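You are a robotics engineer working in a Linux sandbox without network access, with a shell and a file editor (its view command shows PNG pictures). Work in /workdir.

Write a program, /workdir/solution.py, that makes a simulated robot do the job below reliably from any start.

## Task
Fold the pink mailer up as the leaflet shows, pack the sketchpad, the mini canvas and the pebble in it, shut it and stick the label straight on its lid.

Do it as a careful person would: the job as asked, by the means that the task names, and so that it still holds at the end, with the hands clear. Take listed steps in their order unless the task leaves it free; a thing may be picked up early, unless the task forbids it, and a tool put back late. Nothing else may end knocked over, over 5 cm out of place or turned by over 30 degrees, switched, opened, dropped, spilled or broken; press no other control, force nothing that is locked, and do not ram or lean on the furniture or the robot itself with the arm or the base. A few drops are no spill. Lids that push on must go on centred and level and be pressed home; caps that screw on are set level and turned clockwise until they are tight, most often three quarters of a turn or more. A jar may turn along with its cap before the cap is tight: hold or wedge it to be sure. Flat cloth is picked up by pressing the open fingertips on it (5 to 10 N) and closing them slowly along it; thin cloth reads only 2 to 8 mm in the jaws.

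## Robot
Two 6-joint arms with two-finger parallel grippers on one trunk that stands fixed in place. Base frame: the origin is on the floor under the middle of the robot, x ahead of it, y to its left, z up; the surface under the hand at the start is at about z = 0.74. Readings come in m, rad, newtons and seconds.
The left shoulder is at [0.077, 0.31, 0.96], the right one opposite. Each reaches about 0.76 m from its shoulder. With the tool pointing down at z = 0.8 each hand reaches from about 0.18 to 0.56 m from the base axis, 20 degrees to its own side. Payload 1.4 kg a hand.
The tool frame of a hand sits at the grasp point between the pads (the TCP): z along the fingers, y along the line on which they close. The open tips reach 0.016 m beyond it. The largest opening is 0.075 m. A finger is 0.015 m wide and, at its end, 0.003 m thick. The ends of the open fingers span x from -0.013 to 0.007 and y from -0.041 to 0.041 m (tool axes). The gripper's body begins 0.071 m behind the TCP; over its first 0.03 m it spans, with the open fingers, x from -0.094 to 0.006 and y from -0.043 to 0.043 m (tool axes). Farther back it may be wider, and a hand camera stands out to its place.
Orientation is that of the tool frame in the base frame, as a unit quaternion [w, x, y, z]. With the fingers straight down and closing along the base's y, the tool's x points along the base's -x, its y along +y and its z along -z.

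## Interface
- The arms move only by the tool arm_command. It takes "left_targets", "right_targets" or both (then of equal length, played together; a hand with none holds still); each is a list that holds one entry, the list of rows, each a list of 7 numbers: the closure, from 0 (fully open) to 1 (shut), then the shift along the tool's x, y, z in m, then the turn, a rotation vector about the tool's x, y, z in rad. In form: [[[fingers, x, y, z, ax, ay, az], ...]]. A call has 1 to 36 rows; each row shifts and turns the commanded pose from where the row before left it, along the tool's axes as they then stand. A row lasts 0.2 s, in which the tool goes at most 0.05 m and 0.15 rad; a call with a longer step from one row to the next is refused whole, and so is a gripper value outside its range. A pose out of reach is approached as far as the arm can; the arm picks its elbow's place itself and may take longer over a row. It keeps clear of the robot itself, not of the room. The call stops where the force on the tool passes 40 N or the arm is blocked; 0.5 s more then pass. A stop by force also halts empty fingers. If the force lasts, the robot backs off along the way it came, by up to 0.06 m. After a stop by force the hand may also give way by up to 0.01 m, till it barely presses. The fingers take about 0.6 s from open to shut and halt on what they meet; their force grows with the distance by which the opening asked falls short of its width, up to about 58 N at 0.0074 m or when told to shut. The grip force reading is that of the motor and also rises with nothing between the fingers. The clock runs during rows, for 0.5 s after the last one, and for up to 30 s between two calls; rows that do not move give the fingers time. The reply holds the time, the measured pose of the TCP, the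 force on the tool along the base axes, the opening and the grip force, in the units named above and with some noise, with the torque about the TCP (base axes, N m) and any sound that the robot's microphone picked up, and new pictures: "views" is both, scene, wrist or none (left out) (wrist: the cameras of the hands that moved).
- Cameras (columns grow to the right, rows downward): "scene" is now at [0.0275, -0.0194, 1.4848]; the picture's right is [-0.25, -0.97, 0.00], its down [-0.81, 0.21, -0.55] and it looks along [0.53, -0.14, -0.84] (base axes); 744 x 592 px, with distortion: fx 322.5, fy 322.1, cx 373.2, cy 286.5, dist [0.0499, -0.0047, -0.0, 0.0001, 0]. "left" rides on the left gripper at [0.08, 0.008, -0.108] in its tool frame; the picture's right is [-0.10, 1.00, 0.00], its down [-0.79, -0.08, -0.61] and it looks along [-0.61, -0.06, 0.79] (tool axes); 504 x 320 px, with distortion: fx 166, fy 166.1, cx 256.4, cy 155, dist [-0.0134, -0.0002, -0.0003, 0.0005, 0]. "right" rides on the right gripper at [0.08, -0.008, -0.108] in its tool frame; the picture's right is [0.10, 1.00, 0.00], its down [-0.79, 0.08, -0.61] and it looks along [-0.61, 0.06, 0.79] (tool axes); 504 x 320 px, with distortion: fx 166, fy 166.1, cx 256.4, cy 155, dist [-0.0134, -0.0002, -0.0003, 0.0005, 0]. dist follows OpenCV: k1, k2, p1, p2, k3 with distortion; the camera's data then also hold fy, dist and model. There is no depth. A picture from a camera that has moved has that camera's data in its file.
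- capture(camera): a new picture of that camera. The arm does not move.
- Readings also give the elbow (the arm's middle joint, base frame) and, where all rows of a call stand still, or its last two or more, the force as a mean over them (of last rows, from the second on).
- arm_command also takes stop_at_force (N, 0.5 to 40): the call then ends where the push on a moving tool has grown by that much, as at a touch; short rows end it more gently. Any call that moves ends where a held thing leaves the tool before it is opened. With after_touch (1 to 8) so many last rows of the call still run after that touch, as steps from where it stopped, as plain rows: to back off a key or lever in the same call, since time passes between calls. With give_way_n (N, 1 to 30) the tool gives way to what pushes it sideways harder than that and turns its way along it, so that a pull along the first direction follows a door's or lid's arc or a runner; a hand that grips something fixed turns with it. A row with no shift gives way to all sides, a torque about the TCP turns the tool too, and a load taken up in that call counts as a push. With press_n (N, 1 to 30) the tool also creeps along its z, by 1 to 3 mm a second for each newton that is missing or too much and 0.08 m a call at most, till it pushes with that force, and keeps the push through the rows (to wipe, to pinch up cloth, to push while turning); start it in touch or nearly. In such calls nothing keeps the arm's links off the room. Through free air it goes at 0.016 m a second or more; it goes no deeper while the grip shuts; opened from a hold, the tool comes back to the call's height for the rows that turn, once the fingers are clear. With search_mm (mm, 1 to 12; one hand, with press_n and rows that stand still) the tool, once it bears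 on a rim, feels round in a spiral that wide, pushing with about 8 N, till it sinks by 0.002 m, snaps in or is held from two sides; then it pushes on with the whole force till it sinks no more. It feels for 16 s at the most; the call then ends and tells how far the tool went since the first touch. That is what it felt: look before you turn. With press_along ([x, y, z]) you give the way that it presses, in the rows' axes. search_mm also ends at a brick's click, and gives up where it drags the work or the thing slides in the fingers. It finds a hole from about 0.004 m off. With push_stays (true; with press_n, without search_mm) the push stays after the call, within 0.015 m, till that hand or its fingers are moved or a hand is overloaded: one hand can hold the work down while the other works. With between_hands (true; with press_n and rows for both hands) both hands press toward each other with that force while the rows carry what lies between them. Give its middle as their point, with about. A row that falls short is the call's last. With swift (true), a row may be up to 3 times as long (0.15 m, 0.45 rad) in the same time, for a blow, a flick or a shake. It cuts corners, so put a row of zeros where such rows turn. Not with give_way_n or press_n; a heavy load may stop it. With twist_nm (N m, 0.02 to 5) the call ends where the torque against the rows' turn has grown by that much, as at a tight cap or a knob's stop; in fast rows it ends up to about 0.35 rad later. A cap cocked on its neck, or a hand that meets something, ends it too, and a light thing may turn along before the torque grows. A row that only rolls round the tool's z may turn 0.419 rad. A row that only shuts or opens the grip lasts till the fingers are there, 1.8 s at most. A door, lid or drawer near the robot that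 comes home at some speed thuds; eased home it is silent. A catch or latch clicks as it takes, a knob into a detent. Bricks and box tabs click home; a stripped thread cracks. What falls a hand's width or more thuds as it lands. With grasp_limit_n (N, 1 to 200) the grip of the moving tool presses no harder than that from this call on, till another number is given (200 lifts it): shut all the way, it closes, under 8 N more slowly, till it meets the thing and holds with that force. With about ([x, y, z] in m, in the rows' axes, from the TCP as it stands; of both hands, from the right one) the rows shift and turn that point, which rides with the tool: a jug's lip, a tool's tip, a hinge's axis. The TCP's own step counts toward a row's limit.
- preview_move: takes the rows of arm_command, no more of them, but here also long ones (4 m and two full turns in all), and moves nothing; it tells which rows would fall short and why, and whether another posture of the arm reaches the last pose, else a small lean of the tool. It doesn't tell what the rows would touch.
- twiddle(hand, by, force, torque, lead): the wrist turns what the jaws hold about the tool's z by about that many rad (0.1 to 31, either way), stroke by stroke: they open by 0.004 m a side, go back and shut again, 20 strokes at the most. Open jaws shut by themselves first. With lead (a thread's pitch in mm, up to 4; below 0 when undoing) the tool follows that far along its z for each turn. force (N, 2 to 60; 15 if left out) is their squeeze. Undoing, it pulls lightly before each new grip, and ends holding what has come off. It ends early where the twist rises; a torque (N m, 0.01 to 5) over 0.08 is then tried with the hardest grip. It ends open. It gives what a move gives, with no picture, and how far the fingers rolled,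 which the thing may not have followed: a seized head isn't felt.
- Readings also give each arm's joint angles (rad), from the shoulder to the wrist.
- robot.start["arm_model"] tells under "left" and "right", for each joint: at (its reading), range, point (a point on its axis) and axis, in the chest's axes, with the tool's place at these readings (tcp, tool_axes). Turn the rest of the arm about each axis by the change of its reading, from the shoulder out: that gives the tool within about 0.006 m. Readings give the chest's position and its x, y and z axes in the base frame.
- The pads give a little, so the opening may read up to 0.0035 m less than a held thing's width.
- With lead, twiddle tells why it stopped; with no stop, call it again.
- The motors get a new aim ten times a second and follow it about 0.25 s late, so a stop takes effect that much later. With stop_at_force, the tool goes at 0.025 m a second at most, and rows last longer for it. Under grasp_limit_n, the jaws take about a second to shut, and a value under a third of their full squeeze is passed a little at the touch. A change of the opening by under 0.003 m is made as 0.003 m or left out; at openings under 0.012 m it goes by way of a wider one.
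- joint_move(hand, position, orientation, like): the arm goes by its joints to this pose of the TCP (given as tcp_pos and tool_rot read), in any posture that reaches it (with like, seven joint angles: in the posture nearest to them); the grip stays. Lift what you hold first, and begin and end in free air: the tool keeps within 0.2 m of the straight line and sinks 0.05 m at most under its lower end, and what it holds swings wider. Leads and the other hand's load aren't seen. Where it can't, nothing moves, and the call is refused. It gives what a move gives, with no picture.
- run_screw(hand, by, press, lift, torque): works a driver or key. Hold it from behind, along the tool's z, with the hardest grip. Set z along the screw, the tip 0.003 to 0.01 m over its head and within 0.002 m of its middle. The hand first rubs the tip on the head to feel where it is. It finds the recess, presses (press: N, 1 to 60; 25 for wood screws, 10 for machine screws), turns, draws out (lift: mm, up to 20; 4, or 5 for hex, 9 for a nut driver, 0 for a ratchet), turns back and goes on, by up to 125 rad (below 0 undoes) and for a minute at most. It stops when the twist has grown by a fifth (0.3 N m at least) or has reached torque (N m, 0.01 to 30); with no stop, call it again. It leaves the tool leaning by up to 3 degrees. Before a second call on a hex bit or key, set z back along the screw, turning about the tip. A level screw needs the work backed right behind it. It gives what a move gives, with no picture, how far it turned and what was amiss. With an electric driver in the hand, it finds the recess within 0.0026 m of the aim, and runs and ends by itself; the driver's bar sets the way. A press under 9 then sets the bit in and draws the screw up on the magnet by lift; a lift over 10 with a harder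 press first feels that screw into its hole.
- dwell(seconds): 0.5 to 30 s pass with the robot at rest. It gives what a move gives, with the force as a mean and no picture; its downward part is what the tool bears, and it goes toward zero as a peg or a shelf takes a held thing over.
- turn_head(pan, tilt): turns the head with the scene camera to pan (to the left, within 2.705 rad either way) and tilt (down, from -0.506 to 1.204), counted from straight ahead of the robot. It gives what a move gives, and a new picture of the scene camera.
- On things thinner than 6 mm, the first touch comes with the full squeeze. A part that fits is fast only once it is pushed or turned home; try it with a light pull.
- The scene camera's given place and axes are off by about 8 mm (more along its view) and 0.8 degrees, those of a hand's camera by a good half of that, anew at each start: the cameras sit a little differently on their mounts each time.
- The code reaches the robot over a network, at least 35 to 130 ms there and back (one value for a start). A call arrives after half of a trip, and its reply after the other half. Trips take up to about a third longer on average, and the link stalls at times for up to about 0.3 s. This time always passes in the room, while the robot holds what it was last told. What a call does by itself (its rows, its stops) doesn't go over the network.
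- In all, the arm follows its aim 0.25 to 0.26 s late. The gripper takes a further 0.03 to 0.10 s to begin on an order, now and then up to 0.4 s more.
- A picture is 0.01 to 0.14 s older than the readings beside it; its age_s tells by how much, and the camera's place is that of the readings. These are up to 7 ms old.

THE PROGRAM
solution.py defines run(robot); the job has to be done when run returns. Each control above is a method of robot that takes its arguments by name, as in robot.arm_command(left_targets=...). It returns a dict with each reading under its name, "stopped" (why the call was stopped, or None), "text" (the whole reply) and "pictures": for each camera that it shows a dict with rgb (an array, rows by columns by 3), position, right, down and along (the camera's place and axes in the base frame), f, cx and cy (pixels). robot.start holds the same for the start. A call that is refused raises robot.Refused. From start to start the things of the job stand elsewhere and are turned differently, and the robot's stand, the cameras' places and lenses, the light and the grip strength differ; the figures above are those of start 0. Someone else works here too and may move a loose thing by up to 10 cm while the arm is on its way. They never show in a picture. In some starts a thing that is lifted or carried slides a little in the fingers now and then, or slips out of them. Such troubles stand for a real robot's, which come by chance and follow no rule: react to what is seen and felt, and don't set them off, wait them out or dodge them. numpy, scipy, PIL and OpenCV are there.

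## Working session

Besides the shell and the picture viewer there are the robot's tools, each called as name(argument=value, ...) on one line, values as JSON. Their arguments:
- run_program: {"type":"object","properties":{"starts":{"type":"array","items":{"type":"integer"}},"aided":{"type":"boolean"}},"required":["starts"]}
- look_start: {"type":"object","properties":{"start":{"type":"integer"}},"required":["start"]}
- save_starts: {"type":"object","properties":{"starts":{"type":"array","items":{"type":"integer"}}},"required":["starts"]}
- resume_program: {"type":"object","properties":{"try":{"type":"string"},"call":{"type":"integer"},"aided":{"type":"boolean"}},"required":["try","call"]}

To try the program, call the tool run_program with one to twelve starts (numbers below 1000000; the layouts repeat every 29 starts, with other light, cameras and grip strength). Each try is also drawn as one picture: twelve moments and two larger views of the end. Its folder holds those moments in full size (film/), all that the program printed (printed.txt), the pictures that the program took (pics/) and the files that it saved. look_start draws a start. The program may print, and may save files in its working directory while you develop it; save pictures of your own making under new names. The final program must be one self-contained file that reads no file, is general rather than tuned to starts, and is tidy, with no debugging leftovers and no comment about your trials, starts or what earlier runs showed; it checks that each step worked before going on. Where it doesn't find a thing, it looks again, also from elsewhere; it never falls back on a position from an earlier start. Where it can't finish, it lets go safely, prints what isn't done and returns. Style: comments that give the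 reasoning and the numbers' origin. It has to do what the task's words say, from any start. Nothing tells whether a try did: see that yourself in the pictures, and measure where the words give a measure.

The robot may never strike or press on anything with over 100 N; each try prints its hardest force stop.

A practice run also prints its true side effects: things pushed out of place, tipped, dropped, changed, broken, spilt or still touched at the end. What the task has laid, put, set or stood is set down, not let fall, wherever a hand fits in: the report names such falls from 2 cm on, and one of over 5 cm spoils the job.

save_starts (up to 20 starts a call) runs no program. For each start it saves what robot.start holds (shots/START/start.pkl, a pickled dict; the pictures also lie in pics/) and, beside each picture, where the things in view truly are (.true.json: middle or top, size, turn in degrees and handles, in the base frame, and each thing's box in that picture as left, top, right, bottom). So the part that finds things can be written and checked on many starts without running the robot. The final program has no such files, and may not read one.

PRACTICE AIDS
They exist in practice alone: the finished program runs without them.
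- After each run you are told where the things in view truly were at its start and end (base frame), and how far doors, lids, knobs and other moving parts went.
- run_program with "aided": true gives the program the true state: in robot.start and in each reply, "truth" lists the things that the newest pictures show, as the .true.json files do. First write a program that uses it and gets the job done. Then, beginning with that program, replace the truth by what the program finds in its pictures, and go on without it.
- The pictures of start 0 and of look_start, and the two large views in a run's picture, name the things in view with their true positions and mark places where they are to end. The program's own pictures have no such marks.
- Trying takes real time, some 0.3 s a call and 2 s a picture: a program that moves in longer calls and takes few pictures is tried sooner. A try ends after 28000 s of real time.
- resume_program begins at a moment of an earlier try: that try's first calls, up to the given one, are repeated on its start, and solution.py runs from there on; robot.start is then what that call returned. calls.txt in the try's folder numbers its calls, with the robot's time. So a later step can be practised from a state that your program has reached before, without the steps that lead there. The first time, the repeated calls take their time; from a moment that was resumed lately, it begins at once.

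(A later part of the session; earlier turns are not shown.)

```bash
cd /workdir; cat src/model.py src/sight.py src/dev.py
```

```text
TABLE = 0.74
CARD = 0.003

def panels():
    """name: (parent, a point of the crease, the way the panel extends from it, free edges as chains of points), in mm."""
    corner = lambda x, y, r: [(x - r + r * cos(a), y - r + r * sin(a)) for a in (0, 22.5, 45, 67.5, 90)]
    mirrored = lambda chain: [(-x, y) for x, y in chain[::-1]]
    notch = [(10 * cos(a), -122 + 10 * sin(a)) for a in (0, 30, 60)]
    front = [(90, -122)] + notch
    tuck = [(77.5, 236.6)] + corner(77.5, 295, 20)
    out = {'base': (None, (0, 0), (0, 1), [[p] for p in ((93.1, -59), (93.1, 59), (-93.1, 59), (-93.1, -59))]),
           'front': ('base', (0, -59), (0, -1), [[(90, -59)], front + [(0, -112)] + mirrored(front), [(-90, -59)]]),
           'back': ('base', (0, 59), (0, 1), [[p] for p in ((90, 59), (90, 121.5), (-90, 121.5), (-90, 59))]),
           'lid': ('back', (0, 121.5), (0, 1), [[p] for p in ((82, 121.5), (82, 236.6), (-82, 236.6), (-82, 121.5))]),
           'tuck': ('lid', (0, 236.6), (0, 1), [tuck + mirrored(tuck)])}
    ear = [(90, 61), (145.7, 61), (145.7, 104), (122, 120), (90, 120)]
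    wing = [(82, 125), (100, 133), (117, 146), (130, 160), (137, 174), (137, 212), (82, 230)]
    for s in (-1, 1):
        for name, parent, x, chains in [
                ('front ear', 'front', 90, [[(x, -y) for x, y in ear]]), ('back ear', 'back', 90, [ear]),
                ('outer', 'base', 93.1, [[(93.1, -60.5), (156.3, -60.5)], [(156.3, 60.5), (93.1, 60.5)]]),
                ('top', ('outer', s), 156.3, [[p] for p in ((156.3, -60.5), (163.1, -56), (163.1, 56), (156.3, 60.5))]),
                ('inner', ('top', s), 163.1, [[(163.1, -56), (225.2, -54), (225.2, 54), (163.1, 56)]]),
                ('wing', 'lid', 82, [wing])]:
            out[name, s] = (parent, (s * x, 0), (s, 0), [[(s * px, py) for px, py in c] for c in chains])
    return out

PANELS = panels()
NAMES = list(PANELS)
OUTLINES = [np.vstack(p[3]) / 1000 for p in PANELS.values()]
SLOTS = [[(s * x, t * y) for x, y in ((85, 20), (85, 44), (88.5, 44), (88.5, 20), (85, 20))] for s in (-1, 1) for t in (-1, 1)]

def inside(P, outline):
    """Which of the points lie within the polygon (by counting crossings)."""
    a, b = outline, np.roll(outline, 1, axis=0)
    x, y = P[:, :1], P[:, 1:2]
    crosses = (a[:, 1] > y) != (b[:, 1] > y)
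    return (crosses & (x < a[:, 0] + (y - a[:, 1]) * (b[:, 0] - a[:, 0]) / (b[:, 1] - a[:, 1] + 1e-12))).sum(axis=1) % 2 == 1

def edge_samples(step=.004):
    """Points along all cut edges: their panel, their place on the flat blank and the normal that leaves the card."""
    panel, place, normal = [], [], []
    for i, name in enumerate(NAMES):
        for chain in SLOTS if name == 'base' else PANELS[name][3]:
            chain = np.array(chain) / 1000
            for a, b in zip(chain, chain[1:]):
                count = round(np.linalg.norm(b - a) / step - .2)
                n = unit([b[1] - a[1], a[0] - b[0]])
                if inside(((a + b) / 2 + .001 * n)[None], chain if name == 'base' else OUTLINES[i])[0] != (name == 'base'):
                    n = -n
                for u in (np.arange(count) + 1) / (count + 1):
                    panel.append(i), place.append([*(a + u * (b - a)), 0]), normal.append([*n, 0])
    return np.array(panel), np.array(place), np.array(normal)

def panel_poses(angles):
    """The pose of each panel's middle plane in the mailer's frame, for the creases' angles (degrees, in the order of NAMES)."""
    poses = {}
    for (name, (parent, point, way_out, _)), angle in zip(PANELS.items(), angles):
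        R = rot(np.radians(angle) * np.array([way_out[1], -way_out[0], 0.]))
        p = np.array([*point, 0]) / 1000
        poses[name] = poses[parent] @ pose(R, p - R @ p) if parent else pose(p=[0, 0, CARD / 2])
    return np.array(list(poses.values()))

def on_table(x, y, yaw):
    return pose(rot([0, 0, math.radians(yaw)]), [x, y, TABLE])

class View:
    """A picture with its camera."""
    def __init__(self, picture):
        self.rgb = np.asarray(picture['rgb'], np.float32)
        self.pose = pose(axes(picture['along'], x=picture['right']), picture['position'])
        self.focal = np.array([picture['f'], picture.get('fy', picture['f'])])
        self.centre = np.array([picture['cx'], picture['cy']])
        self.dist = np.array(picture.get('dist', np.zeros(5)), float)
        soft = cv2.GaussianBlur(self.rgb, (0, 0), .8)
        self.grey = soft.mean(axis=2)
        self.magenta = soft[..., 0] + soft[..., 2] - 2 * soft[..., 1]
        self.hue = self.magenta / (3 * self.grey + 20)

    def pixels(self, P):
        """Where points, given in the camera's frame, show in the picture."""
        p = np.clip(P[..., :2] / np.maximum(P[..., 2:], .01), -2.5, 2.5)
        r = (p * p).sum(axis=-1, keepdims=True)
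        return self.centre + self.focal * p * (1 + self.dist[0] * r + self.dist[1] * r * r)

    def rays(self, uv):
        p = d = (np.asarray(uv, float) - self.centre) / self.focal
        for _ in range(5):
            r = (p * p).sum(axis=-1, keepdims=True)
            p = d / (1 + self.dist[0] * r + self.dist[1] * r * r)
        return np.concatenate([p, np.ones_like(p[..., :1])], axis=-1)

    def sample(self, image, uv):
        uv = uv.astype(np.float32)
        return cv2.remap(image, uv[..., 0], uv[..., 1], cv2.INTER_LINEAR, borderMode=cv2.BORDER_REPLICATE)

    def holds(self, uv, margin=3):
        return ((uv > margin) & (uv < np.array(self.grey.shape[::-1]) - 1 - margin)).all(axis=-1)

PINK = 0.07
EDGE_PANEL, EDGE_PLACE, EDGE_NORMAL = edge_samples()

def first_hit(poses, rays):
    """How far along each ray from the camera the nearest panel lies (poses in the camera's frame)."""
    depth = np.full(len(rays), np.inf)
    for T, outline in zip(poses, OUTLINES):
        t = T[:3, 3] @ T[:3, 2] / (rays @ T[:3, 2] + 1e-12)
        hit = (t > .02) & (t < depth)
        hit[hit] = inside((t[hit, None] * rays[hit] - T[:3, 3]) @ T[:3, :2], outline)
        depth[hit] = t[hit]
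    return depth

def edges_in_view(view, poses):
    """The samples that should show as a border of pink: (indices, places on the face turned to the camera, image normals)."""
    T = poses[EDGE_PANEL]
    put = lambda P: np.einsum('nij,nj->ni', T[:, :3, :3], P) + T[:, :3, 3]
    sight = put(EDGE_PLACE)
    facing = -(T[:, :3, 2] * sight).sum(axis=1) / np.linalg.norm(sight, axis=1)
    place = EDGE_PLACE + np.sign(facing)[:, None] * [0, 0, CARD / 2]
    P = put(place)
    uv = view.pixels(P)
    along = view.pixels(put(place + .001 * np.cross(EDGE_NORMAL, [0, 0, 1]))) - uv
    across = view.pixels(put(place + .001 * EDGE_NORMAL)) - uv
    normal = along[:, ::-1] * [1, -1] / (np.linalg.norm(along, axis=1, keepdims=True) + 1e-9)
    normal *= np.sign((normal * across).sum(axis=1, keepdims=True))
    free = first_hit(poses, P / P[:, 2:]) > P[:, 2] - .002
    open_beyond = np.isinf(first_hit(poses, view.rays(uv + 2 * normal))) | (EDGE_PANEL == 0)
    cut_shows = ((view.pixels(put(2 * EDGE_PLACE - place)) - uv) * normal).sum(axis=1) > 1.2
    for s in (-1, 1):
        foot = apply(inv(poses[0]) @ poses[NAMES.index(('inner', s))], [s * .2252, 0, 0])
        free &= ~((EDGE_PANEL == 0) & (abs(EDGE_PLACE[:, 0] - foot[0]) < .015) & (foot[2] < .015))
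    keep = np.flatnonzero((P[:, 2] > .04) & view.holds(uv) & free & (open_beyond | cut_shows) & (abs(facing) > .08))
    return keep, place[keep], normal[keep]

def borders(view, uv, normal, reach):
    """Looks along each normal for the nearest place where pink ends; -> distances in px (nan: none, or hidden by a hand)."""
    offsets = np.arange(-reach - 2, reach + 2.5, .5)
    line = uv[:, None] + offsets[:, None] * normal[:, None]
    magenta, hue, grey = (view.sample(image, line) for image in (view.magenta, view.hue, view.grey))
    fall = magenta[:, 2:-6] - magenta[:, 6:-2]
    before, after = hue[:, :-8], np.minimum(hue[:, 6:-2], hue[:, 8:])
    peak = np.zeros_like(fall, bool)
    peak[:, 1:-1] = (fall[:, 1:-1] >= fall[:, :-2]) & (fall[:, 1:-1] > fall[:, 2:])
    good = peak & (before > PINK) & (after < .62 * before) & (fall > 8) & view.holds(line[:, 4:-4])
    best = np.where(good, abs(offsets[4:-4]), np.inf).argmin(axis=1).clip(1, fall.shape[1] - 2)
    rows = np.arange(len(uv))
    a, b, c = (fall[rows, best + k] for k in (-1, 0, 1))
    found = offsets[4 + best] + .25 * (a - c) / np.minimum(a - 2 * b + c, -1e-6)
    return np.where(good[rows, best], found, np.nan)

def align(view, poses_for, sigma, reaches=(28, 28, 20, 14, 9, 6, 4, 3)):
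    """Finds the changes (of spread sigma) that lay the model's edges on the picture's.

    poses_for(changes) gives the panels in the camera's frame. """
    x, active = np.zeros(len(sigma)), np.flatnonzero(sigma)
    for reach in reaches:
        keep, place, normal = edges_in_view(view, poses_for(x))
        if len(keep) < 20:
            return Fit(x, np.diag(sigma ** 2), 0, 0, None)
        def image(x):
            T = poses_for(x)[EDGE_PANEL[keep]]
            return view.pixels(np.einsum('nij,nj->ni', T[:, :3, :3], place) + T[:, :3, 3])
        uv = image(x)
        gap = borders(view, uv, normal, reach)
        seen = np.isfinite(gap)
        J = np.column_stack([((image(x + .01 * sigma[k] * np.eye(len(x))[k]) - uv) * normal).sum(axis=1) * 100 for k in active])[seen]
        step, scale = np.zeros(len(active)), reach / 2
        for _ in range(6):
            weight = 1 / (1 + ((gap[seen] - J @ step) / scale) ** 2) ** 2 / (scale ** 2 * 4 + 1)
            H = J.T @ (weight[:, None] * J) + np.eye(len(active))
            step = np.linalg.solve(H, J.T @ (weight * gap[seen]) - x[active] / sigma[active])
            scale = max(.8 * scale, .7)
        x[active] += step * sigma[active]
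    doubt = np.zeros((len(x), len(x)))
    doubt[np.ix_(active, active)] = np.linalg.inv(H) * np.outer(sigma[active], sigma[active])
    hits = np.zeros(len(keep), bool)
    hits[seen] = abs(gap[seen] - J @ step) < 1.3
    uv = image(x)
    # Where neither pink nor the green table lies on the card's side of an edge, an arm hides it.
    misses = ~hits & (abs(view.sample(view.hue, (uv - 1.5 * normal)[None])[0]) > .045)
    return Fit(x, doubt, hits.sum(), misses.sum(), (keep, uv, hits, misses))

Fit = collections.namedtuple('Fit', 'change doubt hits misses info')

def cover(view, poses):
    """Pink pixels less green ones within the model's silhouette."""
    mask = np.zeros(view.hue.shape, np.uint8)
    for T, outline in zip(poses, OUTLINES):
        ring = np.concatenate([np.linspace(a, b, 4, endpoint=False) for a, b in zip(outline, np.roll(outline, -1, axis=0))])
        cv2.fillPoly(mask, [np.round(4 * view.pixels(ring @ T[:3, :2].T + T[:3, 3])).astype(np.int32)], 1, shift=2)
    hue = view.hue[mask > 0]
    return (hue > PINK).sum() - (hue < -.045).sum()

def finger_offset(view, tool, opening):
    """Where the camera really sits on its hand: the shift (tool axes) that lays the fingers' outline on the picture.

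    Returns the shift and the share of the outline that was found."""
    # The outline of a finger's last 20 mm as its camera sees it: (x, distance from the pad's plane, z) in mm.
    chain = np.array(FINGER) / 1000
    place, along = [], []
    for side in (-1, 1):
        points = chain * [1, side, 1] + [0, side * opening / 2, 0]
        for a, b, count in zip(points, points[1:], FINGER_N):
            place += [a + u * (b - a) for u in (np.arange(count) + .5) / count]
            along += [side * unit(b - a)] * count
    place, along, to_camera = np.array(place), np.array(along), inv(view.pose) @ tool
    image = lambda shift, P=place: view.pixels(apply(to_camera, P - shift))
    normal = (image(0, place + .001 * along) - image(0))[:, ::-1] * [1, -1]
    normal /= np.linalg.norm(normal, axis=1, keepdims=True)
    light = np.log(view.grey + 10)
    rise = lambda uv, n: view.sample(light, uv + n) - view.sample(light, uv - n)
    # A coarse search over image shifts first, since the mount may be off by more than a fingertip's width.
    grid = np.mgrid[-10:10.5:.5, -10:10.5:.5].reshape(2, -1).T
    best = grid[np.minimum(rise(image(0) + grid[:, None], normal), .3).sum(axis=1).argmax()]
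    shift, offsets = np.zeros(3), np.arange(-2.5, 2.6, .1)
    for _ in range(4):
        uv = image(shift) + best
        line = uv[:, None] + offsets[:, None] * normal[:, None]
        slope = view.sample(view.grey, line + .7 * normal[:, None]) - view.sample(view.grey, line - .7 * normal[:, None])
        gap = offsets[slope.argmax(axis=1)]
        weight = (slope.max(axis=1) > 6) / (1 + gap ** 2) ** 2
        J = np.column_stack([((image(shift + 1e-4 * e) - image(shift)) * normal).sum(axis=1) * 1e4 for e in np.eye(3)])
        shift = shift + np.linalg.solve(J.T @ (weight[:, None] * J) + 4e3 * np.eye(3), J.T @ (weight * (gap + normal @ best)))
        best = np.zeros(2)
    return shift, (weight > .5).mean(), (uv, weight > .5, gap)

FINGER = [(-20, .7, -1), (-4, .3, 14.5), (6.5, .25, 16), (6.5, 3.1, 16), (6.5, 6.8, -4)]
FINGER_N = (8, 5, 3, 10)

class Mailer:
    """What is known of the mailer: its place on the table and its creases' angles."""
    def __init__(self, x, y, yaw):
        self.place, self.angle = np.array([x, y, yaw], float), dict.fromkeys(NAMES, 0.)

    @property
    def frame(self):
        return on_table(*self.place)

    def fit(self, view, carrier, mount, root, loose, guesses):
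        """Fits the camera carrier's error and the place (together root times the first nine changes), and the angles.

        Of the guesses for the angles, the best one wins."""
        sigma = np.r_[np.ones(9), 0, [loose.get(name, 1.5) for name in NAMES[1:]]]
        best = None
        for guess in guesses:
            angles = np.array([guess.get(name, self.angle[name]) for name in NAMES], float)
            def poses_for(x):
                d = root @ x[:9]
                return inv(carrier @ shift(d) @ mount) @ on_table(*self.place + d[6:]) @ panel_poses(angles + x[9:])
            fit = align(view, poses_for, sigma)
            score = fit.hits - fit.misses + cover(view, poses_for(fit.change)) / 15
            if best is None or score > best[0]:
                best = score, fit, angles
        return best[1:]

# What the pictures keep up to date, by its spread at the start: for each arm the joints' offsets and what these leave
# unexplained at the hand; the scene camera's error; the mailer's place.
DOUBT = np.array(([.02] * 3 + [.04] * 3 + [.003] * 3 + [.012] * 3) * 2 + [.008] * 3 + [.015] * 3 + [.02, .02, 5])
WANDER = np.array([.001] * 3 + [.004] * 3)

def look(G, arm, slide=.004, loose={}, guesses=({},)):
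    """Takes a picture with a hand's camera (arm None: the head's) and brings the robot's errors and the mailer up to date."""
    if G.rehearsing or G.robot.fake:
        return True
    camera = arm.side if arm else 'scene'
    view = View(G.robot.capture(camera=camera)['pictures'][camera])
    J, noise = np.zeros((9, len(DOUBT))), np.zeros(len(DOUBT))
    J[6:, 30:], noise[30:] = np.eye(3), (slide, slide, 400 * slide)
    if arm:
        told, k = view.pose @ inv(arm.mount), 12 * G.arms.index(arm)
        if arm.opening > .03 and len(arm.offsets) < 5:
            offset, share, _ = finger_offset(view, told, arm.opening)
            if share > .9:
                arm.offsets.append(offset)
        carrier = told @ arm.error(arm.q)
        mount = pose(p=np.median(arm.offsets, axis=0) if arm.offsets else (0, 0, 0)) @ arm.mount
        J[:6, k:k + 12] = np.hstack([np.kron(np.eye(2), carrier[:3, :3].T) @ arm.chain.jac(arm.q)[1], np.eye(6)])
        noise[k + 6:k + 12] = WANDER
    else:
        carrier, mount = view.pose @ G.scene_error, np.eye(4)
        J[:6, 24:30] = np.eye(6)
    G.doubt = G.doubt + np.diag(noise ** 2)
    best = None
    for widen in (0, 4):
        doubt = G.doubt + np.diag((widen * noise) ** 2)
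        root = np.linalg.cholesky(J @ doubt @ J.T)
        fit, angles = G.box.fit(view, carrier, mount, root, loose, guesses)
        if best is None or fit.hits - fit.misses > best[0].hits - best[0].misses + 10:
            best = fit, angles, doubt, root
        if fit.hits > 3 * fit.misses:
            break
    fit, angles, doubt, root = best
    good = fit.hits > 50 and fit.hits > 1.5 * fit.misses
    if good:
        gain = doubt @ J.T @ np.linalg.inv(root.T)
        change = gain @ fit.change[:9]
        G.doubt = doubt - gain @ (np.eye(9) - fit.doubt[:9, :9]) @ gain.T
        G.left.correct(change[:12])
        G.right.correct(change[12:24])
        G.scene_error = G.scene_error @ shift(change[24:30])
        G.box.place = G.box.place + change[30:]
        G.box.angle = dict(zip(NAMES, angles + fit.change[9:]))
        G.box.spread = dict(zip(NAMES, np.sqrt(np.diag(fit.doubt))[9:]))
    trace_look(G, arm, view, fit, loose, good, root @ fit.change[:9])
    return good
import pickle
_LOG=open('log.txt','w')
def print(*a):
    _LOG.write(' '.join(str(x) for x in a)+'\n'); _LOG.flush()
import time
_T0=time.time()
def f3(v, k=1000): return '[' + ' '.join('%.0f' % (k * x) for x in v) + ']'
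_TR=open('trace.pkl','wb')
BULK=np.array([[x,y,z] for x in (-.094,.006) for y in (-.043,.043) for z in (-.071,-.101)]+[[x,y,z] for x in (.06,.1) for y in (-.025,.025) for z in (-.09,-.125)])
def trace(rig,a):
    o=rig.left if a is rig.right else rig.right; aim=a.aim.tcp
    pickle.dump(dict(side=a.side,t=rig.reply['t'],cmd=a.cmd,aim=aim,T=a.T,q=a.q,qa=a.q_aim,F=a.force,M=rig.reply[a.side+'_moment'],push=a.aim.push,lead=a.lead),_TR); _TR.flush()
    low=apply(aim,BULK)[:,2].min(); tip=apply(a.T,a.aim.at); M=rig.robot.mailer() if 'pink mailer' in rig.robot.tr else np.eye(4); R=M[:3,:3].T
    snd=[l for l in rig.reply['text'].split('\n') if not l.startswith(('t:','left_','right_','chest','head','left joints','right joints'))]
    print(' .%d'%rig.robot.n,a.side[0],f3(apply(inv(M),tip)),'e',f3(R@(tip-a.aim.tip[:3,3])),f3(R@rotvec(a.T[:3,:3]@aim[:3,:3].T),57.3),'F',f3(R@a.force,1),'g%.1f/%.0f'%(a.opening*1000,a.squeeze),'LOW %.3f'%low if low<.748 else '',' '.join(snd)[:150])
class Rec:
    """Logs every call and reply (without pixels)."""
    def __init__(S,robot):
        S._r=robot; S.start=robot.start; S.Refused=robot.Refused; S._f=open('rec.pkl','wb'); S.tr={}; S.n=0; S.label=0; S._log('start',{},robot.start)
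        S.fake=type(robot).__name__=='Fake'
    def _log(S,n,k,r):
        d={a:b for a,b in r.items() if a!='pictures'}
        d['pictures']={c:{a:b for a,b in p.items() if a!='rgb'} for c,p in r.get('pictures',{}).items()}
        for t in r.get('truth') or []: S.tr[t['name']]=t
        S.fresh={TRUE[t['name'][12:]] for t in r.get('truth') or [] if t['name'][12:] in TRUE}
        pickle.dump((n,k,d),S._f); S._f.flush()
    def __getattr__(S,n):
        f=getattr(S._r,n)
        def g(**k):
            r=f(**k); S.n+=1; S._log(n,k,r); return r
        return g
    def mailer(S):
        m=S.tr['pink mailer']; return pose(rot([0,0,math.radians(m['yaw'])]),[m['centre'][0],m['centre'][1],0.74])
    def angles(S,*cams):
        o={}
        for c in cams or ('scene',):
            for t in S.capture(camera=c).get('truth',[]):
                if 'now' in t: o[''.join(w[0] for w in t['name'][12:].split()).upper()]=round(t['now'])
                if t['name']=='label' and getattr(S,'label',0): o['label']='%s/%s/%s/%s'%(f3(t['centre']),t['yaw'],t['tilt'],f3(t['foot_top_z']))
                if t['name']=='pink mailer': o['m']='%s/%s/%s'%(f3(t['centre']),t['yaw'],t['tilt'])
        return ' '.join('%s=%s'%kv for kv in sorted(o.items()) if kv[1]!=0)
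DOWN = axes([0,0,-1], x=[-1,0,0])

def _say(G,txt,*cams):
    if not G.rehearsing: print(txt,' '.join(w for w in G.robot.angles(*cams).split(' ') if not(G.quiet and re.match(r'(BW|FW|.[BF]E|.[IO]W|.WT)=',w))))
Rig.say=_say; Rig.quiet=False
def park(G,A):
    s=1 if A is G.left else -1
    G.jump(A,way(np.eye(4),[.3,s*.42,.93],(-1,0,0)))
_G=[]
def guarded(f):
    def run(robot):
        try: f(robot)
        except Unreachable as e: print('STOP',e)
        if _G: _G[0].mark('end')
        print('real %.0f'%(time.time()-_T0))
    return run
def lift_off(G,A,h=.18):
    d=A.T[:3,:3].T@[0,0,h/5]
    if not G.robot.fake: G.note(G.robot.arm_command(**{A.side+'_targets':[[[float(np.clip(1-A.opening/OPEN,0,1)),*d.tolist(),0,0,0]]*5]}))

TRUE={'front wall':'front','back wall':'back','lid':'lid','tuck flap':'tuck'}
for _w,_s in(('left',-1),('right',1)):
    for _a,_b in {'front ear':'front ear','back ear':'back ear','outer wall':'outer','wall top':'top','inner wall':'inner','lid wing':'wing'}.items(): TRUE[_w+' '+_a]=(_b,_s)
def short(n): return n if isinstance(n,str) else 'LR'[n[1]>0]+''.join(w[0] for w in n[0].split())
def true_angles(G): return {TRUE[k[12:]]:t['now'] for k,t in G.robot.tr.items() if k[12:] in TRUE and 'now' in t}
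def mount_of(start,side):
    if start.get('t',0)==0 and side in start['pictures']: return inv(read_pose(start,side))@View(start['pictures'][side]).pose
    return np.array(MOUNTS[side])
def trace_look(G,arm,view,fit,loose,good,d9):
    ta=true_angles(G); m=G.robot.tr.get('pink mailer'); b=G.box
    d='' if m is None else 'dm[%.0f %.0f %.0f]'%((b.place[0]-m['centre'][0])*1000,(b.place[1]-m['centre'][1])*1000,b.place[2]-m['yaw'])
    fresh=G.robot.fresh
    print('look%d'%G.robot.n,'s' if arm is None else arm.side[0],'' if good else 'BAD','%d/%d'%(fit.hits,fit.misses),d,'d'+f3(d9[:3])+f3(d9[3:6],57.3)+f3(d9[6:]*[1,1,.001]),'' if arm is None else 'q'+f3(arm.motors.at-arm.chain.at,573),
          ' '.join('%s=%.0f'%(short(n),b.angle[n])+('(%.0f)'%ta[n] if n in fresh else '') for n in NAMES[1:] if n in loose or (n in fresh and abs(ta[n]-b.angle[n])>5)))
    im=cv2.resize(view.rgb[...,::-1].astype(np.uint8),None,fx=1.5,fy=1.5,interpolation=cv2.INTER_CUBIC)
    if fit.info:
        for p,h,ms in zip(*fit.info[1:]): cv2.circle(im,tuple(np.round(((p+.5)*1.5-.5)*16).astype(int).tolist()),16,(0,255,255) if h else (0,0,255) if ms else (255,0,0),-1,cv2.LINE_AA,4)
    cv2.imwrite('look%03d.jpg'%G.robot.n,im)
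def from_truth(G,**angles):
    G.robot.angles('scene'); m=G.robot.tr['pink mailer']; G.box=Mailer(*m['centre'][:2],m['yaw'])
    for k,v in angles.items():
        for n in NAMES:
            if short(n)==k or short(n)[1:]==k: G.box.angle[n]=v
    if not G.robot.fake: G.box.angle.update(true_angles(G))
MOUNTS={'left': [[-0.09759, -0.78486, -0.61194, 0.08115], [0.99523, -0.07753, -0.05929, 0.00749], [-0.00091, -0.6148, 0.78868, -0.10753], [0.0, 0.0, 0.0, 1.0]], 'right': [[0.0964, -0.78617, -0.61044, 0.08009], [0.99534, 0.07689, 0.05815, -0.00848], [0.00122, -0.61321, 0.78992, -0.10788], [0.0, 0.0, 0.0, 1.0]]}
STATE=None
_MK=open('marks.pkl','wb')
def _mark(G,name):
    if G.rehearsing: return
    n=G.robot.n+G.robot.base
    arms=[{k:(vars(v) if k=='aim' else v) for k,v in vars(a).items() if k not in('chain','motors')}|dict(_at=a.chain.at,_T0=a.chain.T0) for a in G.arms]
    extra={k:v for k,v in vars(G).items() if k not in('robot','reply','left','right','arms','box','rehearsing')}
    pickle.dump(dict(name=name,n=n,arms=arms,box=vars(G.box),extra=extra,tr=G.robot.tr),_MK); _MK.flush(); print('MARK',name,n)
Rig.mark=_mark
def begin(robot,base=0):
    robot=Rec(robot); robot.base=STATE['n'] if STATE else base
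    if STATE and robot.fake:
        for d in STATE['arms']:
            f=robot._r; f.T[d['side']]=d['cmd']@inv(d.get('error',np.eye(4))); f.q[d['side']]=f.ch[d['side']].ik(f.T[d['side']],d['q'])[0]
    G=Rig(robot); _G.append(G)
    if STATE:
        for a,d in zip(G.arms,STATE['arms']):
            d=dict(d); E=d.pop('error',None); vars(a).update(d); a.aim=Way(None,TIP,0); vars(a.aim).update(d['aim']); a.grip=d.get('grip',a.aim.grip)
            if E is None: a.chain.at,a.chain.T0=d['_at'],d['_T0']
            else: a.cmd=a.cmd@inv(E); a.T=a.T@inv(E); a.aim.tip=a.aim.tcp@inv(E)@pose(p=a.aim.at)
        G.box=Mailer(0,0,0); vars(G.box).update(STATE['box']); vars(G).update(STATE['extra']); robot.tr=dict(STATE['tr'],**({} if robot.fake else robot.tr))
    return G
```

```bash
cd /workdir; cat src/fold.py
```

```text
FRONT = (0, -1, 0)
DOWNWARD = lambda f: (0, 0, -f)

def choose_straddle(G, M, s, x, y):
    for pitch in (0, -5, 5, -10, 10, -15, -20, -25, -30):
        for A in (G.right, G.left) if s > 0 else (G.left, G.right):
            W = straddler(M, s, x, y, pitch)
            if A.reaches([W(0, 0, OPEN, .075), W(0, -5, OPEN), W(0, 30, .06), W(0, 62, .06)]):
                print('straddle', A.side, pitch)
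                return A, W
    raise Unreachable('flap')

def straddler(M, s, x, y, pitch=0):
    """Waypoints for a hand astride the crease at (s*x, y): the inner fingertip u beyond it, leaning inwards by a."""
    def W(u, a, gap, z=0, press=0, share=1, **k):
        w = way(M, [s * (x + u), y, .003 + .003 * sin(max(a, 0)) + .008 * abs(sin(pitch)) * cos(a) + z], FRONT, (-s * a, pitch), (-s, 0, 0), gap, push=DOWNWARD(press), **k)
        shift = np.array([0, (share - 1) * w.at[1], 0])
        w.tip, w.at = w.tip @ pose(p=shift), w.at + shift
        return w
    return W

def first_stroke(G, A, W, L, lean=58):
    b = -(OPEN - L) / 2 - .001
    G.move(A, W(b, -4, OPEN, .015), W(b, -4, OPEN, speed=.04), W(b, -4, OPEN, press=16, share=.01))
    G.move(A, W(-.004, -4, L + .004, grip=L - .001, press=18, share=.4, speed=.03, wait=2), squeeze=200)
    G.move(A, W(-.003, -3, L + .002, grip=0, press=20, wait=2), squeeze=10)
    o = A.opening
    G.move(A, W(-.003, 8, o, grip=0, press=20, turn=.25), W(-.003, lean, o - .004, grip=0, press=15, turn=.5))
    return unhand(G, A, W, lean)

def unhand(G, A, W, lean):
    held = A.opening
    G.move(A, W(-.004, lean - 5, OPEN, press=10), W(-.004, 15, OPEN, press=4), W(-.009, 0, OPEN, .008))
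    return held

def ratchet(G, A, W, L, robot, lean=58):
    first_stroke(G, A, W, L, lean); print('stroke', robot.angles(A.side))
    for k in range(4):
        G.move(A, W(-.009, 0, OPEN, speed=.04), W(-.009, 0, OPEN, press=20),
               W(-.009, 0, .056 if k == 0 else .008, grip=0, press=20, speed=.03, wait=3), squeeze=9)
        o = A.opening
        if o < .02:
            return True
        G.move(A, W(-.008, 0, o, grip=0, press=20), W(-.006, lean, o - .006, grip=0, press=16, turn=.55))
        unhand(G, A, W, lean)
    return False

def overbend(G, A, W, a, robot):
    G.move(A, W(-.003, 0, .003, grip=0, press=12), W(-.003, a, .003, grip=0, press=16, turn=.5, wait=1), squeeze=200)
    G.move(A, W(-.003, a / 2, .012, press=8), W(-.004, -5, .014, press=3), W(-.012, -5, .05, .006), W(-.012, -5, .05, .075))

PITCHES = (0, -8, 8, -16, 16, -24, 24, -32, -40)

def withdraw(G, A, gap, back):
    """Takes the push off, opens the jaws to gap and draws the hand back along its fingers."""
    tcp = A.aim.tcp
    W = lambda d, grip: Way(tcp @ pose(p=TIP - [0, 0, d]), TIP, grip)
    G.move(A, W(0, A.aim.grip), W(0, gap), W(back, gap))

def hold_base(G, A, x, lean, press=16):
    W = lambda z, gap=0, **k: way(G.box.frame, [x, 0, .004 + z], FRONT, lean, gap=gap, **k)
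    G.jump(A, W(.15))
    G.move(A, W(.015), W(0, speed=.04), W(0, push=DOWNWARD(press)))
    return lambda: G.move(A, W(.005), W(.15))

def hook_flap(G, A, M, s, pitch, top=108):
    def W(u, z, lean, **k):
        return way(M, [s * (.0931 + u), 0, z + .008 * abs(sin(pitch))], FRONT, (s * lean, pitch), (s, 0, 0), .035, **k)
    G.jump(A, W(.15, .06, 40))
    path = [W(.15, .015, 40), W(.145, .008, 40, speed=.05), W(.11, .008, 40, speed=.06)]
    for a in np.linspace(12, top, 9):
        u, z = polar(.108, a)
        path.append(W(u, z + .0015, 40 - a / 8, push=2 * np.array([-s * sin(a), 0, cos(a)]), speed=.1))
    G.move(A, *path)
    G.say('hook', A.side)
    G.move(A, W(.02, .115, 25, speed=.1), W(.06, .13, 30))

def on_wall(t, w, y, z):
    """(Y, Z) of an ear's point, y from its wall and z up it, with that wall (t: -1 front, 1 back) raised by w."""
    return t * (.059 + z * cos(w) - y * sin(w)), .0015 + z * sin(w) + y * cos(w)

WALL = {-1: 'front', 1: 'back'}

def ear(t, s):
    return WALL[t] + ' ear', s

def rest_after(bend):
    return max(0, .68 * (bend - 23))

def on_ear(box, s, t, w, pitch, up=0, gap=0, **k):
    """The waypoint for a grip on an ear, whose wall stands at w; open jaws come in a little farther out, where the ear rests."""
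    Y, Z = on_wall(t, w, .036, .036)
    X = .0905 + (.004 if gap else 0)
    return way(box.frame, [s * X, Y + up * sin(pitch), Z + up * cos(pitch)], FRONT, (0, pitch), gap=gap, **k)

def raise_wall(G, A, s, t, first, last, top=98, keep=False):
    box = G.box
    W = lambda *a, **k: on_ear(box, s, t, *a, **k)
    w = box.angle[WALL[t]]
    G.jump(A, W(w, -5, .09, .045))
    G.move(A, W(w, -5, .06, .045, wait=1), squeeze=200)
    look(G, A, loose={WALL[t]: 4, ear(t, s): 6})
    w = box.angle[WALL[t]]
    G.move(A, W(w, first / 2, .035, .045))
    for k in range(3):
        bend = min(top, w + abs(last - first))
        V = lambda a, w=w, **k: W(a, first - t * (a - w), **k)
        w0, w = w, rest_after(bend - 4) - 7 * (t > 0)
        G.move(A, V(w0, gap=.025, speed=.08), V(w0, wait=1),
               *[V(a, push=DOWNWARD(6), turn=.5) for a in np.linspace(w0, bend, 5)[1:]])
        G.say('stroke', A.side)
        done = bend > top - 6 or k == 2
        if done and keep:
            box.angle.update({WALL[t]: 91, ear(t, -1): 88, ear(t, 1): 88})
            return lambda: G.move(A, V(bend - 4), V(bend - 4, gap=.025), V(bend - 4, gap=.03, up=.05), W(90, -25, .1, .03))
        G.move(A, *[V(a, push=DOWNWARD(3)) for a in np.linspace(bend, w + 2, 3)[1:]], V(w), V(w, gap=.025))
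        if done:
            break
    G.move(A, V(w, gap=.045, up=.03), W(w, -5, .06, .045, wait=1))
    box.angle[WALL[t]] = w
    look(G, A, loose={WALL[t]: 8, ear(t, s): 6}, guesses=[{WALL[t]: w} for w in (45, 25, 5)])

def hold_ear(G, A, s, pitch):
    W = lambda w, *a, **k: on_ear(G.box, s, 1, w, pitch + 90 - w, *a, **k)
    G.jump(A, W(90, .12, .045))
    G.move(A, W(90, .07, .045, wait=1), squeeze=200)
    look(G, A, loose={'front': 3, 'back': 3, ear(1, s): 5, ('outer', s): 4})
    G.move(A, W(90, .03, .03), W(90, 0, .025, speed=.08), W(90, wait=1), W(95, push=DOWNWARD(12)))
    return lambda: G.move(A, W(91), W(91, 0, .025), W(91, .09, .03))

def ear_top(box, s, t, w, y=.024):
    return np.r_[s * (.0905 + y * cos(box.angle[ear(t, s)]) * np.interp(w, (70, 92), (1, .4))), on_wall(t, w, y, .061)]

def landed(G, A, slack=.006):
    """Whether the hand rests on something, rather than having sunk by the push asked of it."""
    return G.rehearsing or G.robot.fake or apply(A.T, A.aim.at)[2] > A.aim.tip[2, 3] - slack

def capture(G, A, s, tilt):
    box = G.box
    W = lambda a, b, **k: pair(box.frame, a, b, (s, 0, 0), (s * tilt, 0, 0), **k)
    gap = np.linalg.norm(ear_top(box, s, 1, 92) - ear_top(box, s, -1, 92))
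    def V(w, off=0, press=0, up=0, **k):
        radial, onward = np.r_[0, polar(1, 180 - w - 21)], np.r_[0, polar(1, 90 - w - 21)]
        p = ear_top(box, s, -1, w) + off * radial + [0, 0, up]
        return W(p, p + gap * np.r_[0, polar(1, 8)], push=onward * max(0, w - w0) * .08 - press * radial, **k)
    w0 = box.angle['front']
    G.jump(A, V(w0, .012, up=.06))
    G.move(A, V(w0, .012, up=.025, wait=1), squeeze=200)
    look(G, A, loose={'front': 4, 'back': 3, ear(-1, s): 4, ear(1, s): 4})
    w0 = box.angle['front']
    G.move(A, V(w0, .012), V(w0, speed=.04), V(w0, press=4, speed=.03), V(w0 + 15, press=7, speed=.05))
    G.say('start', A.side)
    G.move(A, *[V(w, press=8, speed=.06) for w in np.linspace(w0 + 15, 92, 4)[1:]])
    G.say('one', A.side)
    if not landed(G, A):
        raise Unreachable('missed')
    a, b = ear_top(box, s, -1, 92), ear_top(box, s, 1, 92)
    G.move(A, W(a, b, share=.2, push=(0, 2, -14), turn=.3), W(a, b, share=.5, push=DOWNWARD(20), grip=gap - .005))
    G.say('both', A.side)
    box.angle.update({'front': 90, 'back': 90, ear(-1, s): 86, ear(1, s): 86, ear(-1, -s): 86, ear(1, -s): 86})

def on_flap(outer, top, inner, r):
    """(distance inwards from the side crease, height) of the inner wall's outer face, r from its crease."""
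    d = lambda a: np.array([-cos(a), sin(a)])
    total = outer + top + inner
    return [0, .0015] + .0632 * d(outer) + .0068 * d(outer + top) + r * d(total) + .0015 * d(total - 90)

def at_side(box, s, Y, pitch):
    """Waypoints at a side wall: the fingertips at p and q (distance inwards from the wall, height), pushing at an angle below the level."""
    def W(p, q, force=0, slope=90, **k):
        a, b = ([s * (.0931 - d), Y, Z] for d, Z in (p, q))
        return pair(box.frame, a, b, FRONT, (0, pitch, 0), push=force * np.array([-s * cos(slope), 0, -sin(slope)]), **k)
    return W

def on_outer(outer, r=.0632, off=0):
    """The same for a point r up the outer wall and off it outwards."""
    return [0, .0015] + r * np.array([-cos(outer), sin(outer)]) - off * np.array([sin(outer), cos(outer)])

def roll_side(G, A, s, Y, pitch):
    box = G.box
    W = at_side(box, s, Y, pitch)
    trail = lambda p, gap, lean, *a, **k: W(p, p - polar(gap, lean), *a, **k)
    under = lambda outer, r=.052, *a, **k: trail(on_outer(outer, r, .005), .001, np.interp(outer, (30, 100), (48, 25)), *a, grip=0, **k)
    o = box.angle['outer', s]
    G.jump(A, trail(np.array([-.1, .1]), .001, 45))
    G.move(A, trail(np.array([-.095, .06]), .04, 45, wait=1), squeeze=200)
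    look(G, A, loose={'front': 4, 'back': 4, ('outer', s): 6, ('top', s): 4, ('inner', s): 4})
    o = box.angle['outer', s]
    G.move(A, trail(np.array([-.085, .012]), .001, 48), trail(np.array([-.075, .006]), .001, 48, speed=.04), trail(np.array([-.05, .006]), .001, 48, speed=.06),
           *[under(a, .05, 3, a - 90, speed=.08) for a in (25, 45, 65, 85, 102)])
    G.say('raised', A.side)
    G.move(A, under(70), under(45, .055), trail(np.array([-.06, .05]), .001, 42), trail(np.array([-.045, .072]), .04, 42, wait=1))
    G.say('rest', A.side)
    q = lambda q, gap, lean, *a, **k: W(q + polar(gap, lean), q, *a, **k)
    G.move(A, q(on_outer(50, .056, .006), .04, 42, 2, 20, speed=.08), q(on_outer(70, .052, .002), .04, 40, 4, 10, speed=.08))
    G.say('seventy', A.side)
    G.move(A, q(on_outer(90, .05, .0015), .036, 35, 5, 20, speed=.08))
    G.say('up', A.side)
    G.move(A, q(on_outer(90, .044, .002), .036, 14, 4, 60, speed=.08), q(on_outer(90, .03, .002), .036, 0, 3, 90, speed=.08))
    G.say('over', A.side)
    G.move(A, q(on_outer(90, .016, .002), .036, 0, speed=.08), W([.0083, .016], [-.0015, .016], share=.8, grip=0, wait=3))
    G.say('shut', A.side)
    T = lambda Z, *a, **k: W([.007, Z], [.005, Z], *a, share=.5, grip=0, **k)
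    G.move(A, W([.016, .016], [-.004, .016], share=.5, wait=1))
    G.move(A, W([.016, .082], [-.004, .082], share=.5), T(.082, wait=1), T(.069, speed=.03), T(.068, 20, wait=2), T(.069), T(.085))
    G.say('home', A.side)
    G.box.angle.update({(n, s): 90 for n in ('outer', 'top', 'inner', 'front ear', 'back ear')})

def hold_side(G, A, s, Y, pitch, to=None):
    W = lambda Z, gap, *a, **k: at_side(G.box, s, Y, pitch)([.0034 + gap / 2, Z], [.0034 - gap / 2, Z], *a, share=.5, **k)
    G.jump(A, W(.13, .01))
    G.move(A, W(.11, .045, wait=1), squeeze=200)
    look(G, A, .008, loose={'lid': 3, 'tuck': 5, ('wing', s): 5})
    G.move(A, W(.08, .035), W(.04, .035, speed=.1), W(.04, .0098, grip=0, wait=1), squeeze=200)
    if to is not None:
        carry(G, A, to)
    press(G, A, 8)
    return lambda: G.move(A, W(.04, .0098, grip=0), W(.04, .035), W(.14, .035))

def press(G, A, force):
    G.move(A, Way(A.aim.tip, A.aim.at, A.aim.grip, DOWNWARD(force)))

def carry(G, A, to):
    """Slides the mailer, which the hand holds, to a new place."""
    grip, before = inv(G.box.frame) @ A.aim.tip, inv(A.T) @ G.box.frame
    press(G, A, 0)
    G.move(A, Way(on_table(*to) @ grip, A.aim.at, A.aim.grip, speed=.1, turn=.4))
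    G.box.place = np.array(to, float)
    if not G.rehearsing:
        M = inv(G.box.frame) @ A.T @ before
        G.box.place += [*(G.box.frame[:2, :2] @ M[:2, 3]), math.degrees(math.atan2(M[1, 0], M[0, 0]))]
        G.doubt[30:, 30:] += np.diag([.004, .004, 2]) ** 2

def drag(G, A, s, t, pitch, to):
    box = G.box
    Y, Z = on_wall(t, 0, .045, .025)
    W = lambda F, up=0, gap=0, **k: way(F, [s * .095, Y, Z + up], FRONT, (0, pitch), gap=gap, back=.008, **k)
    G.jump(A, W(box.frame, .08))
    G.move(A, W(box.frame, .06, .05, wait=1))
    look(G, A, .01)
    M, goal = box.frame, on_table(*to)
    G.move(A, W(M, .03, .04), W(M, 0, .04, speed=.08), W(M, wait=1), W(goal, speed=.08, turn=.3), W(goal, 0, .04), W(goal, .06, .04, wait=1), squeeze=200)
    box.place[:] = to
    look(G, A, .008)

def crease_top(G, A, s, Y, pitch, lean=36, deep=.001, force=30):
    box = G.box
    W = at_side(box, s, Y, pitch)
    def V(outer, total, gap, out=0, *a, **k):
        middle = on_outer(outer) + out * np.array([-cos(total), sin(total)])
        return W(middle + polar(gap / 2, 90 - total), middle - polar(gap / 2, 90 - total), *a, share=.5, **k)
    o = box.angle['outer', s]
    G.jump(A, V(o, o + 14, .045, .12))
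    G.move(A, V(o, o + 12, .045, .085, wait=1), squeeze=200)
    look(G, A, loose={'front': 4, 'back': 4, ('outer', s): 4, ('inner', s): 4})
    o = box.angle['outer', s]
    G.move(A, V(o, o + 10, .045, .04), V(o, o + 8, .036, .012, speed=.08, wait=1))
    G.move(A, trimmed(G, A, V(o, o + 6, .036, -deep, speed=.04)))
    G.clasp(A, 0, force)
    G.say('deep', A.side)
    G.move(A, *[V(o + u * (12 - o), o + 6 + u * (84 + lean - o), .003, -deep * (1 - u), 5 * u, grip=0, turn=.5) for u in (.25, .5, .75, 1)])
    G.say('bend', A.side)
    G.move(A, *[V(a, 110, .003, 0, 4, 90 - a / 2, grip=0, speed=.08) for a in (25, 40, 55)])
    G.say('raise', A.side)
    G.move(A, V(40, 103, .003, grip=0), V(24, 92, .003, grip=0, turn=.5), V(24, 92, .035), V(24, 92, .035, .09), squeeze=200)
    look(G, A, loose={('outer', s): 8, ('inner', s): 6, ('top', s): 6}, guesses=[{('outer', s): 22, ('top', s): 58, ('inner', s): 12}])
    G.say('rest', A.side)

def trimmed(G, A, w):
    """The waypoint, moved against the error with which the hand has reached its last one."""
    if not G.rehearsing:
        w.tip[:3, 3] -= apply(A.T, A.aim.at) - A.aim.tip[:3, 3]
    return w
```

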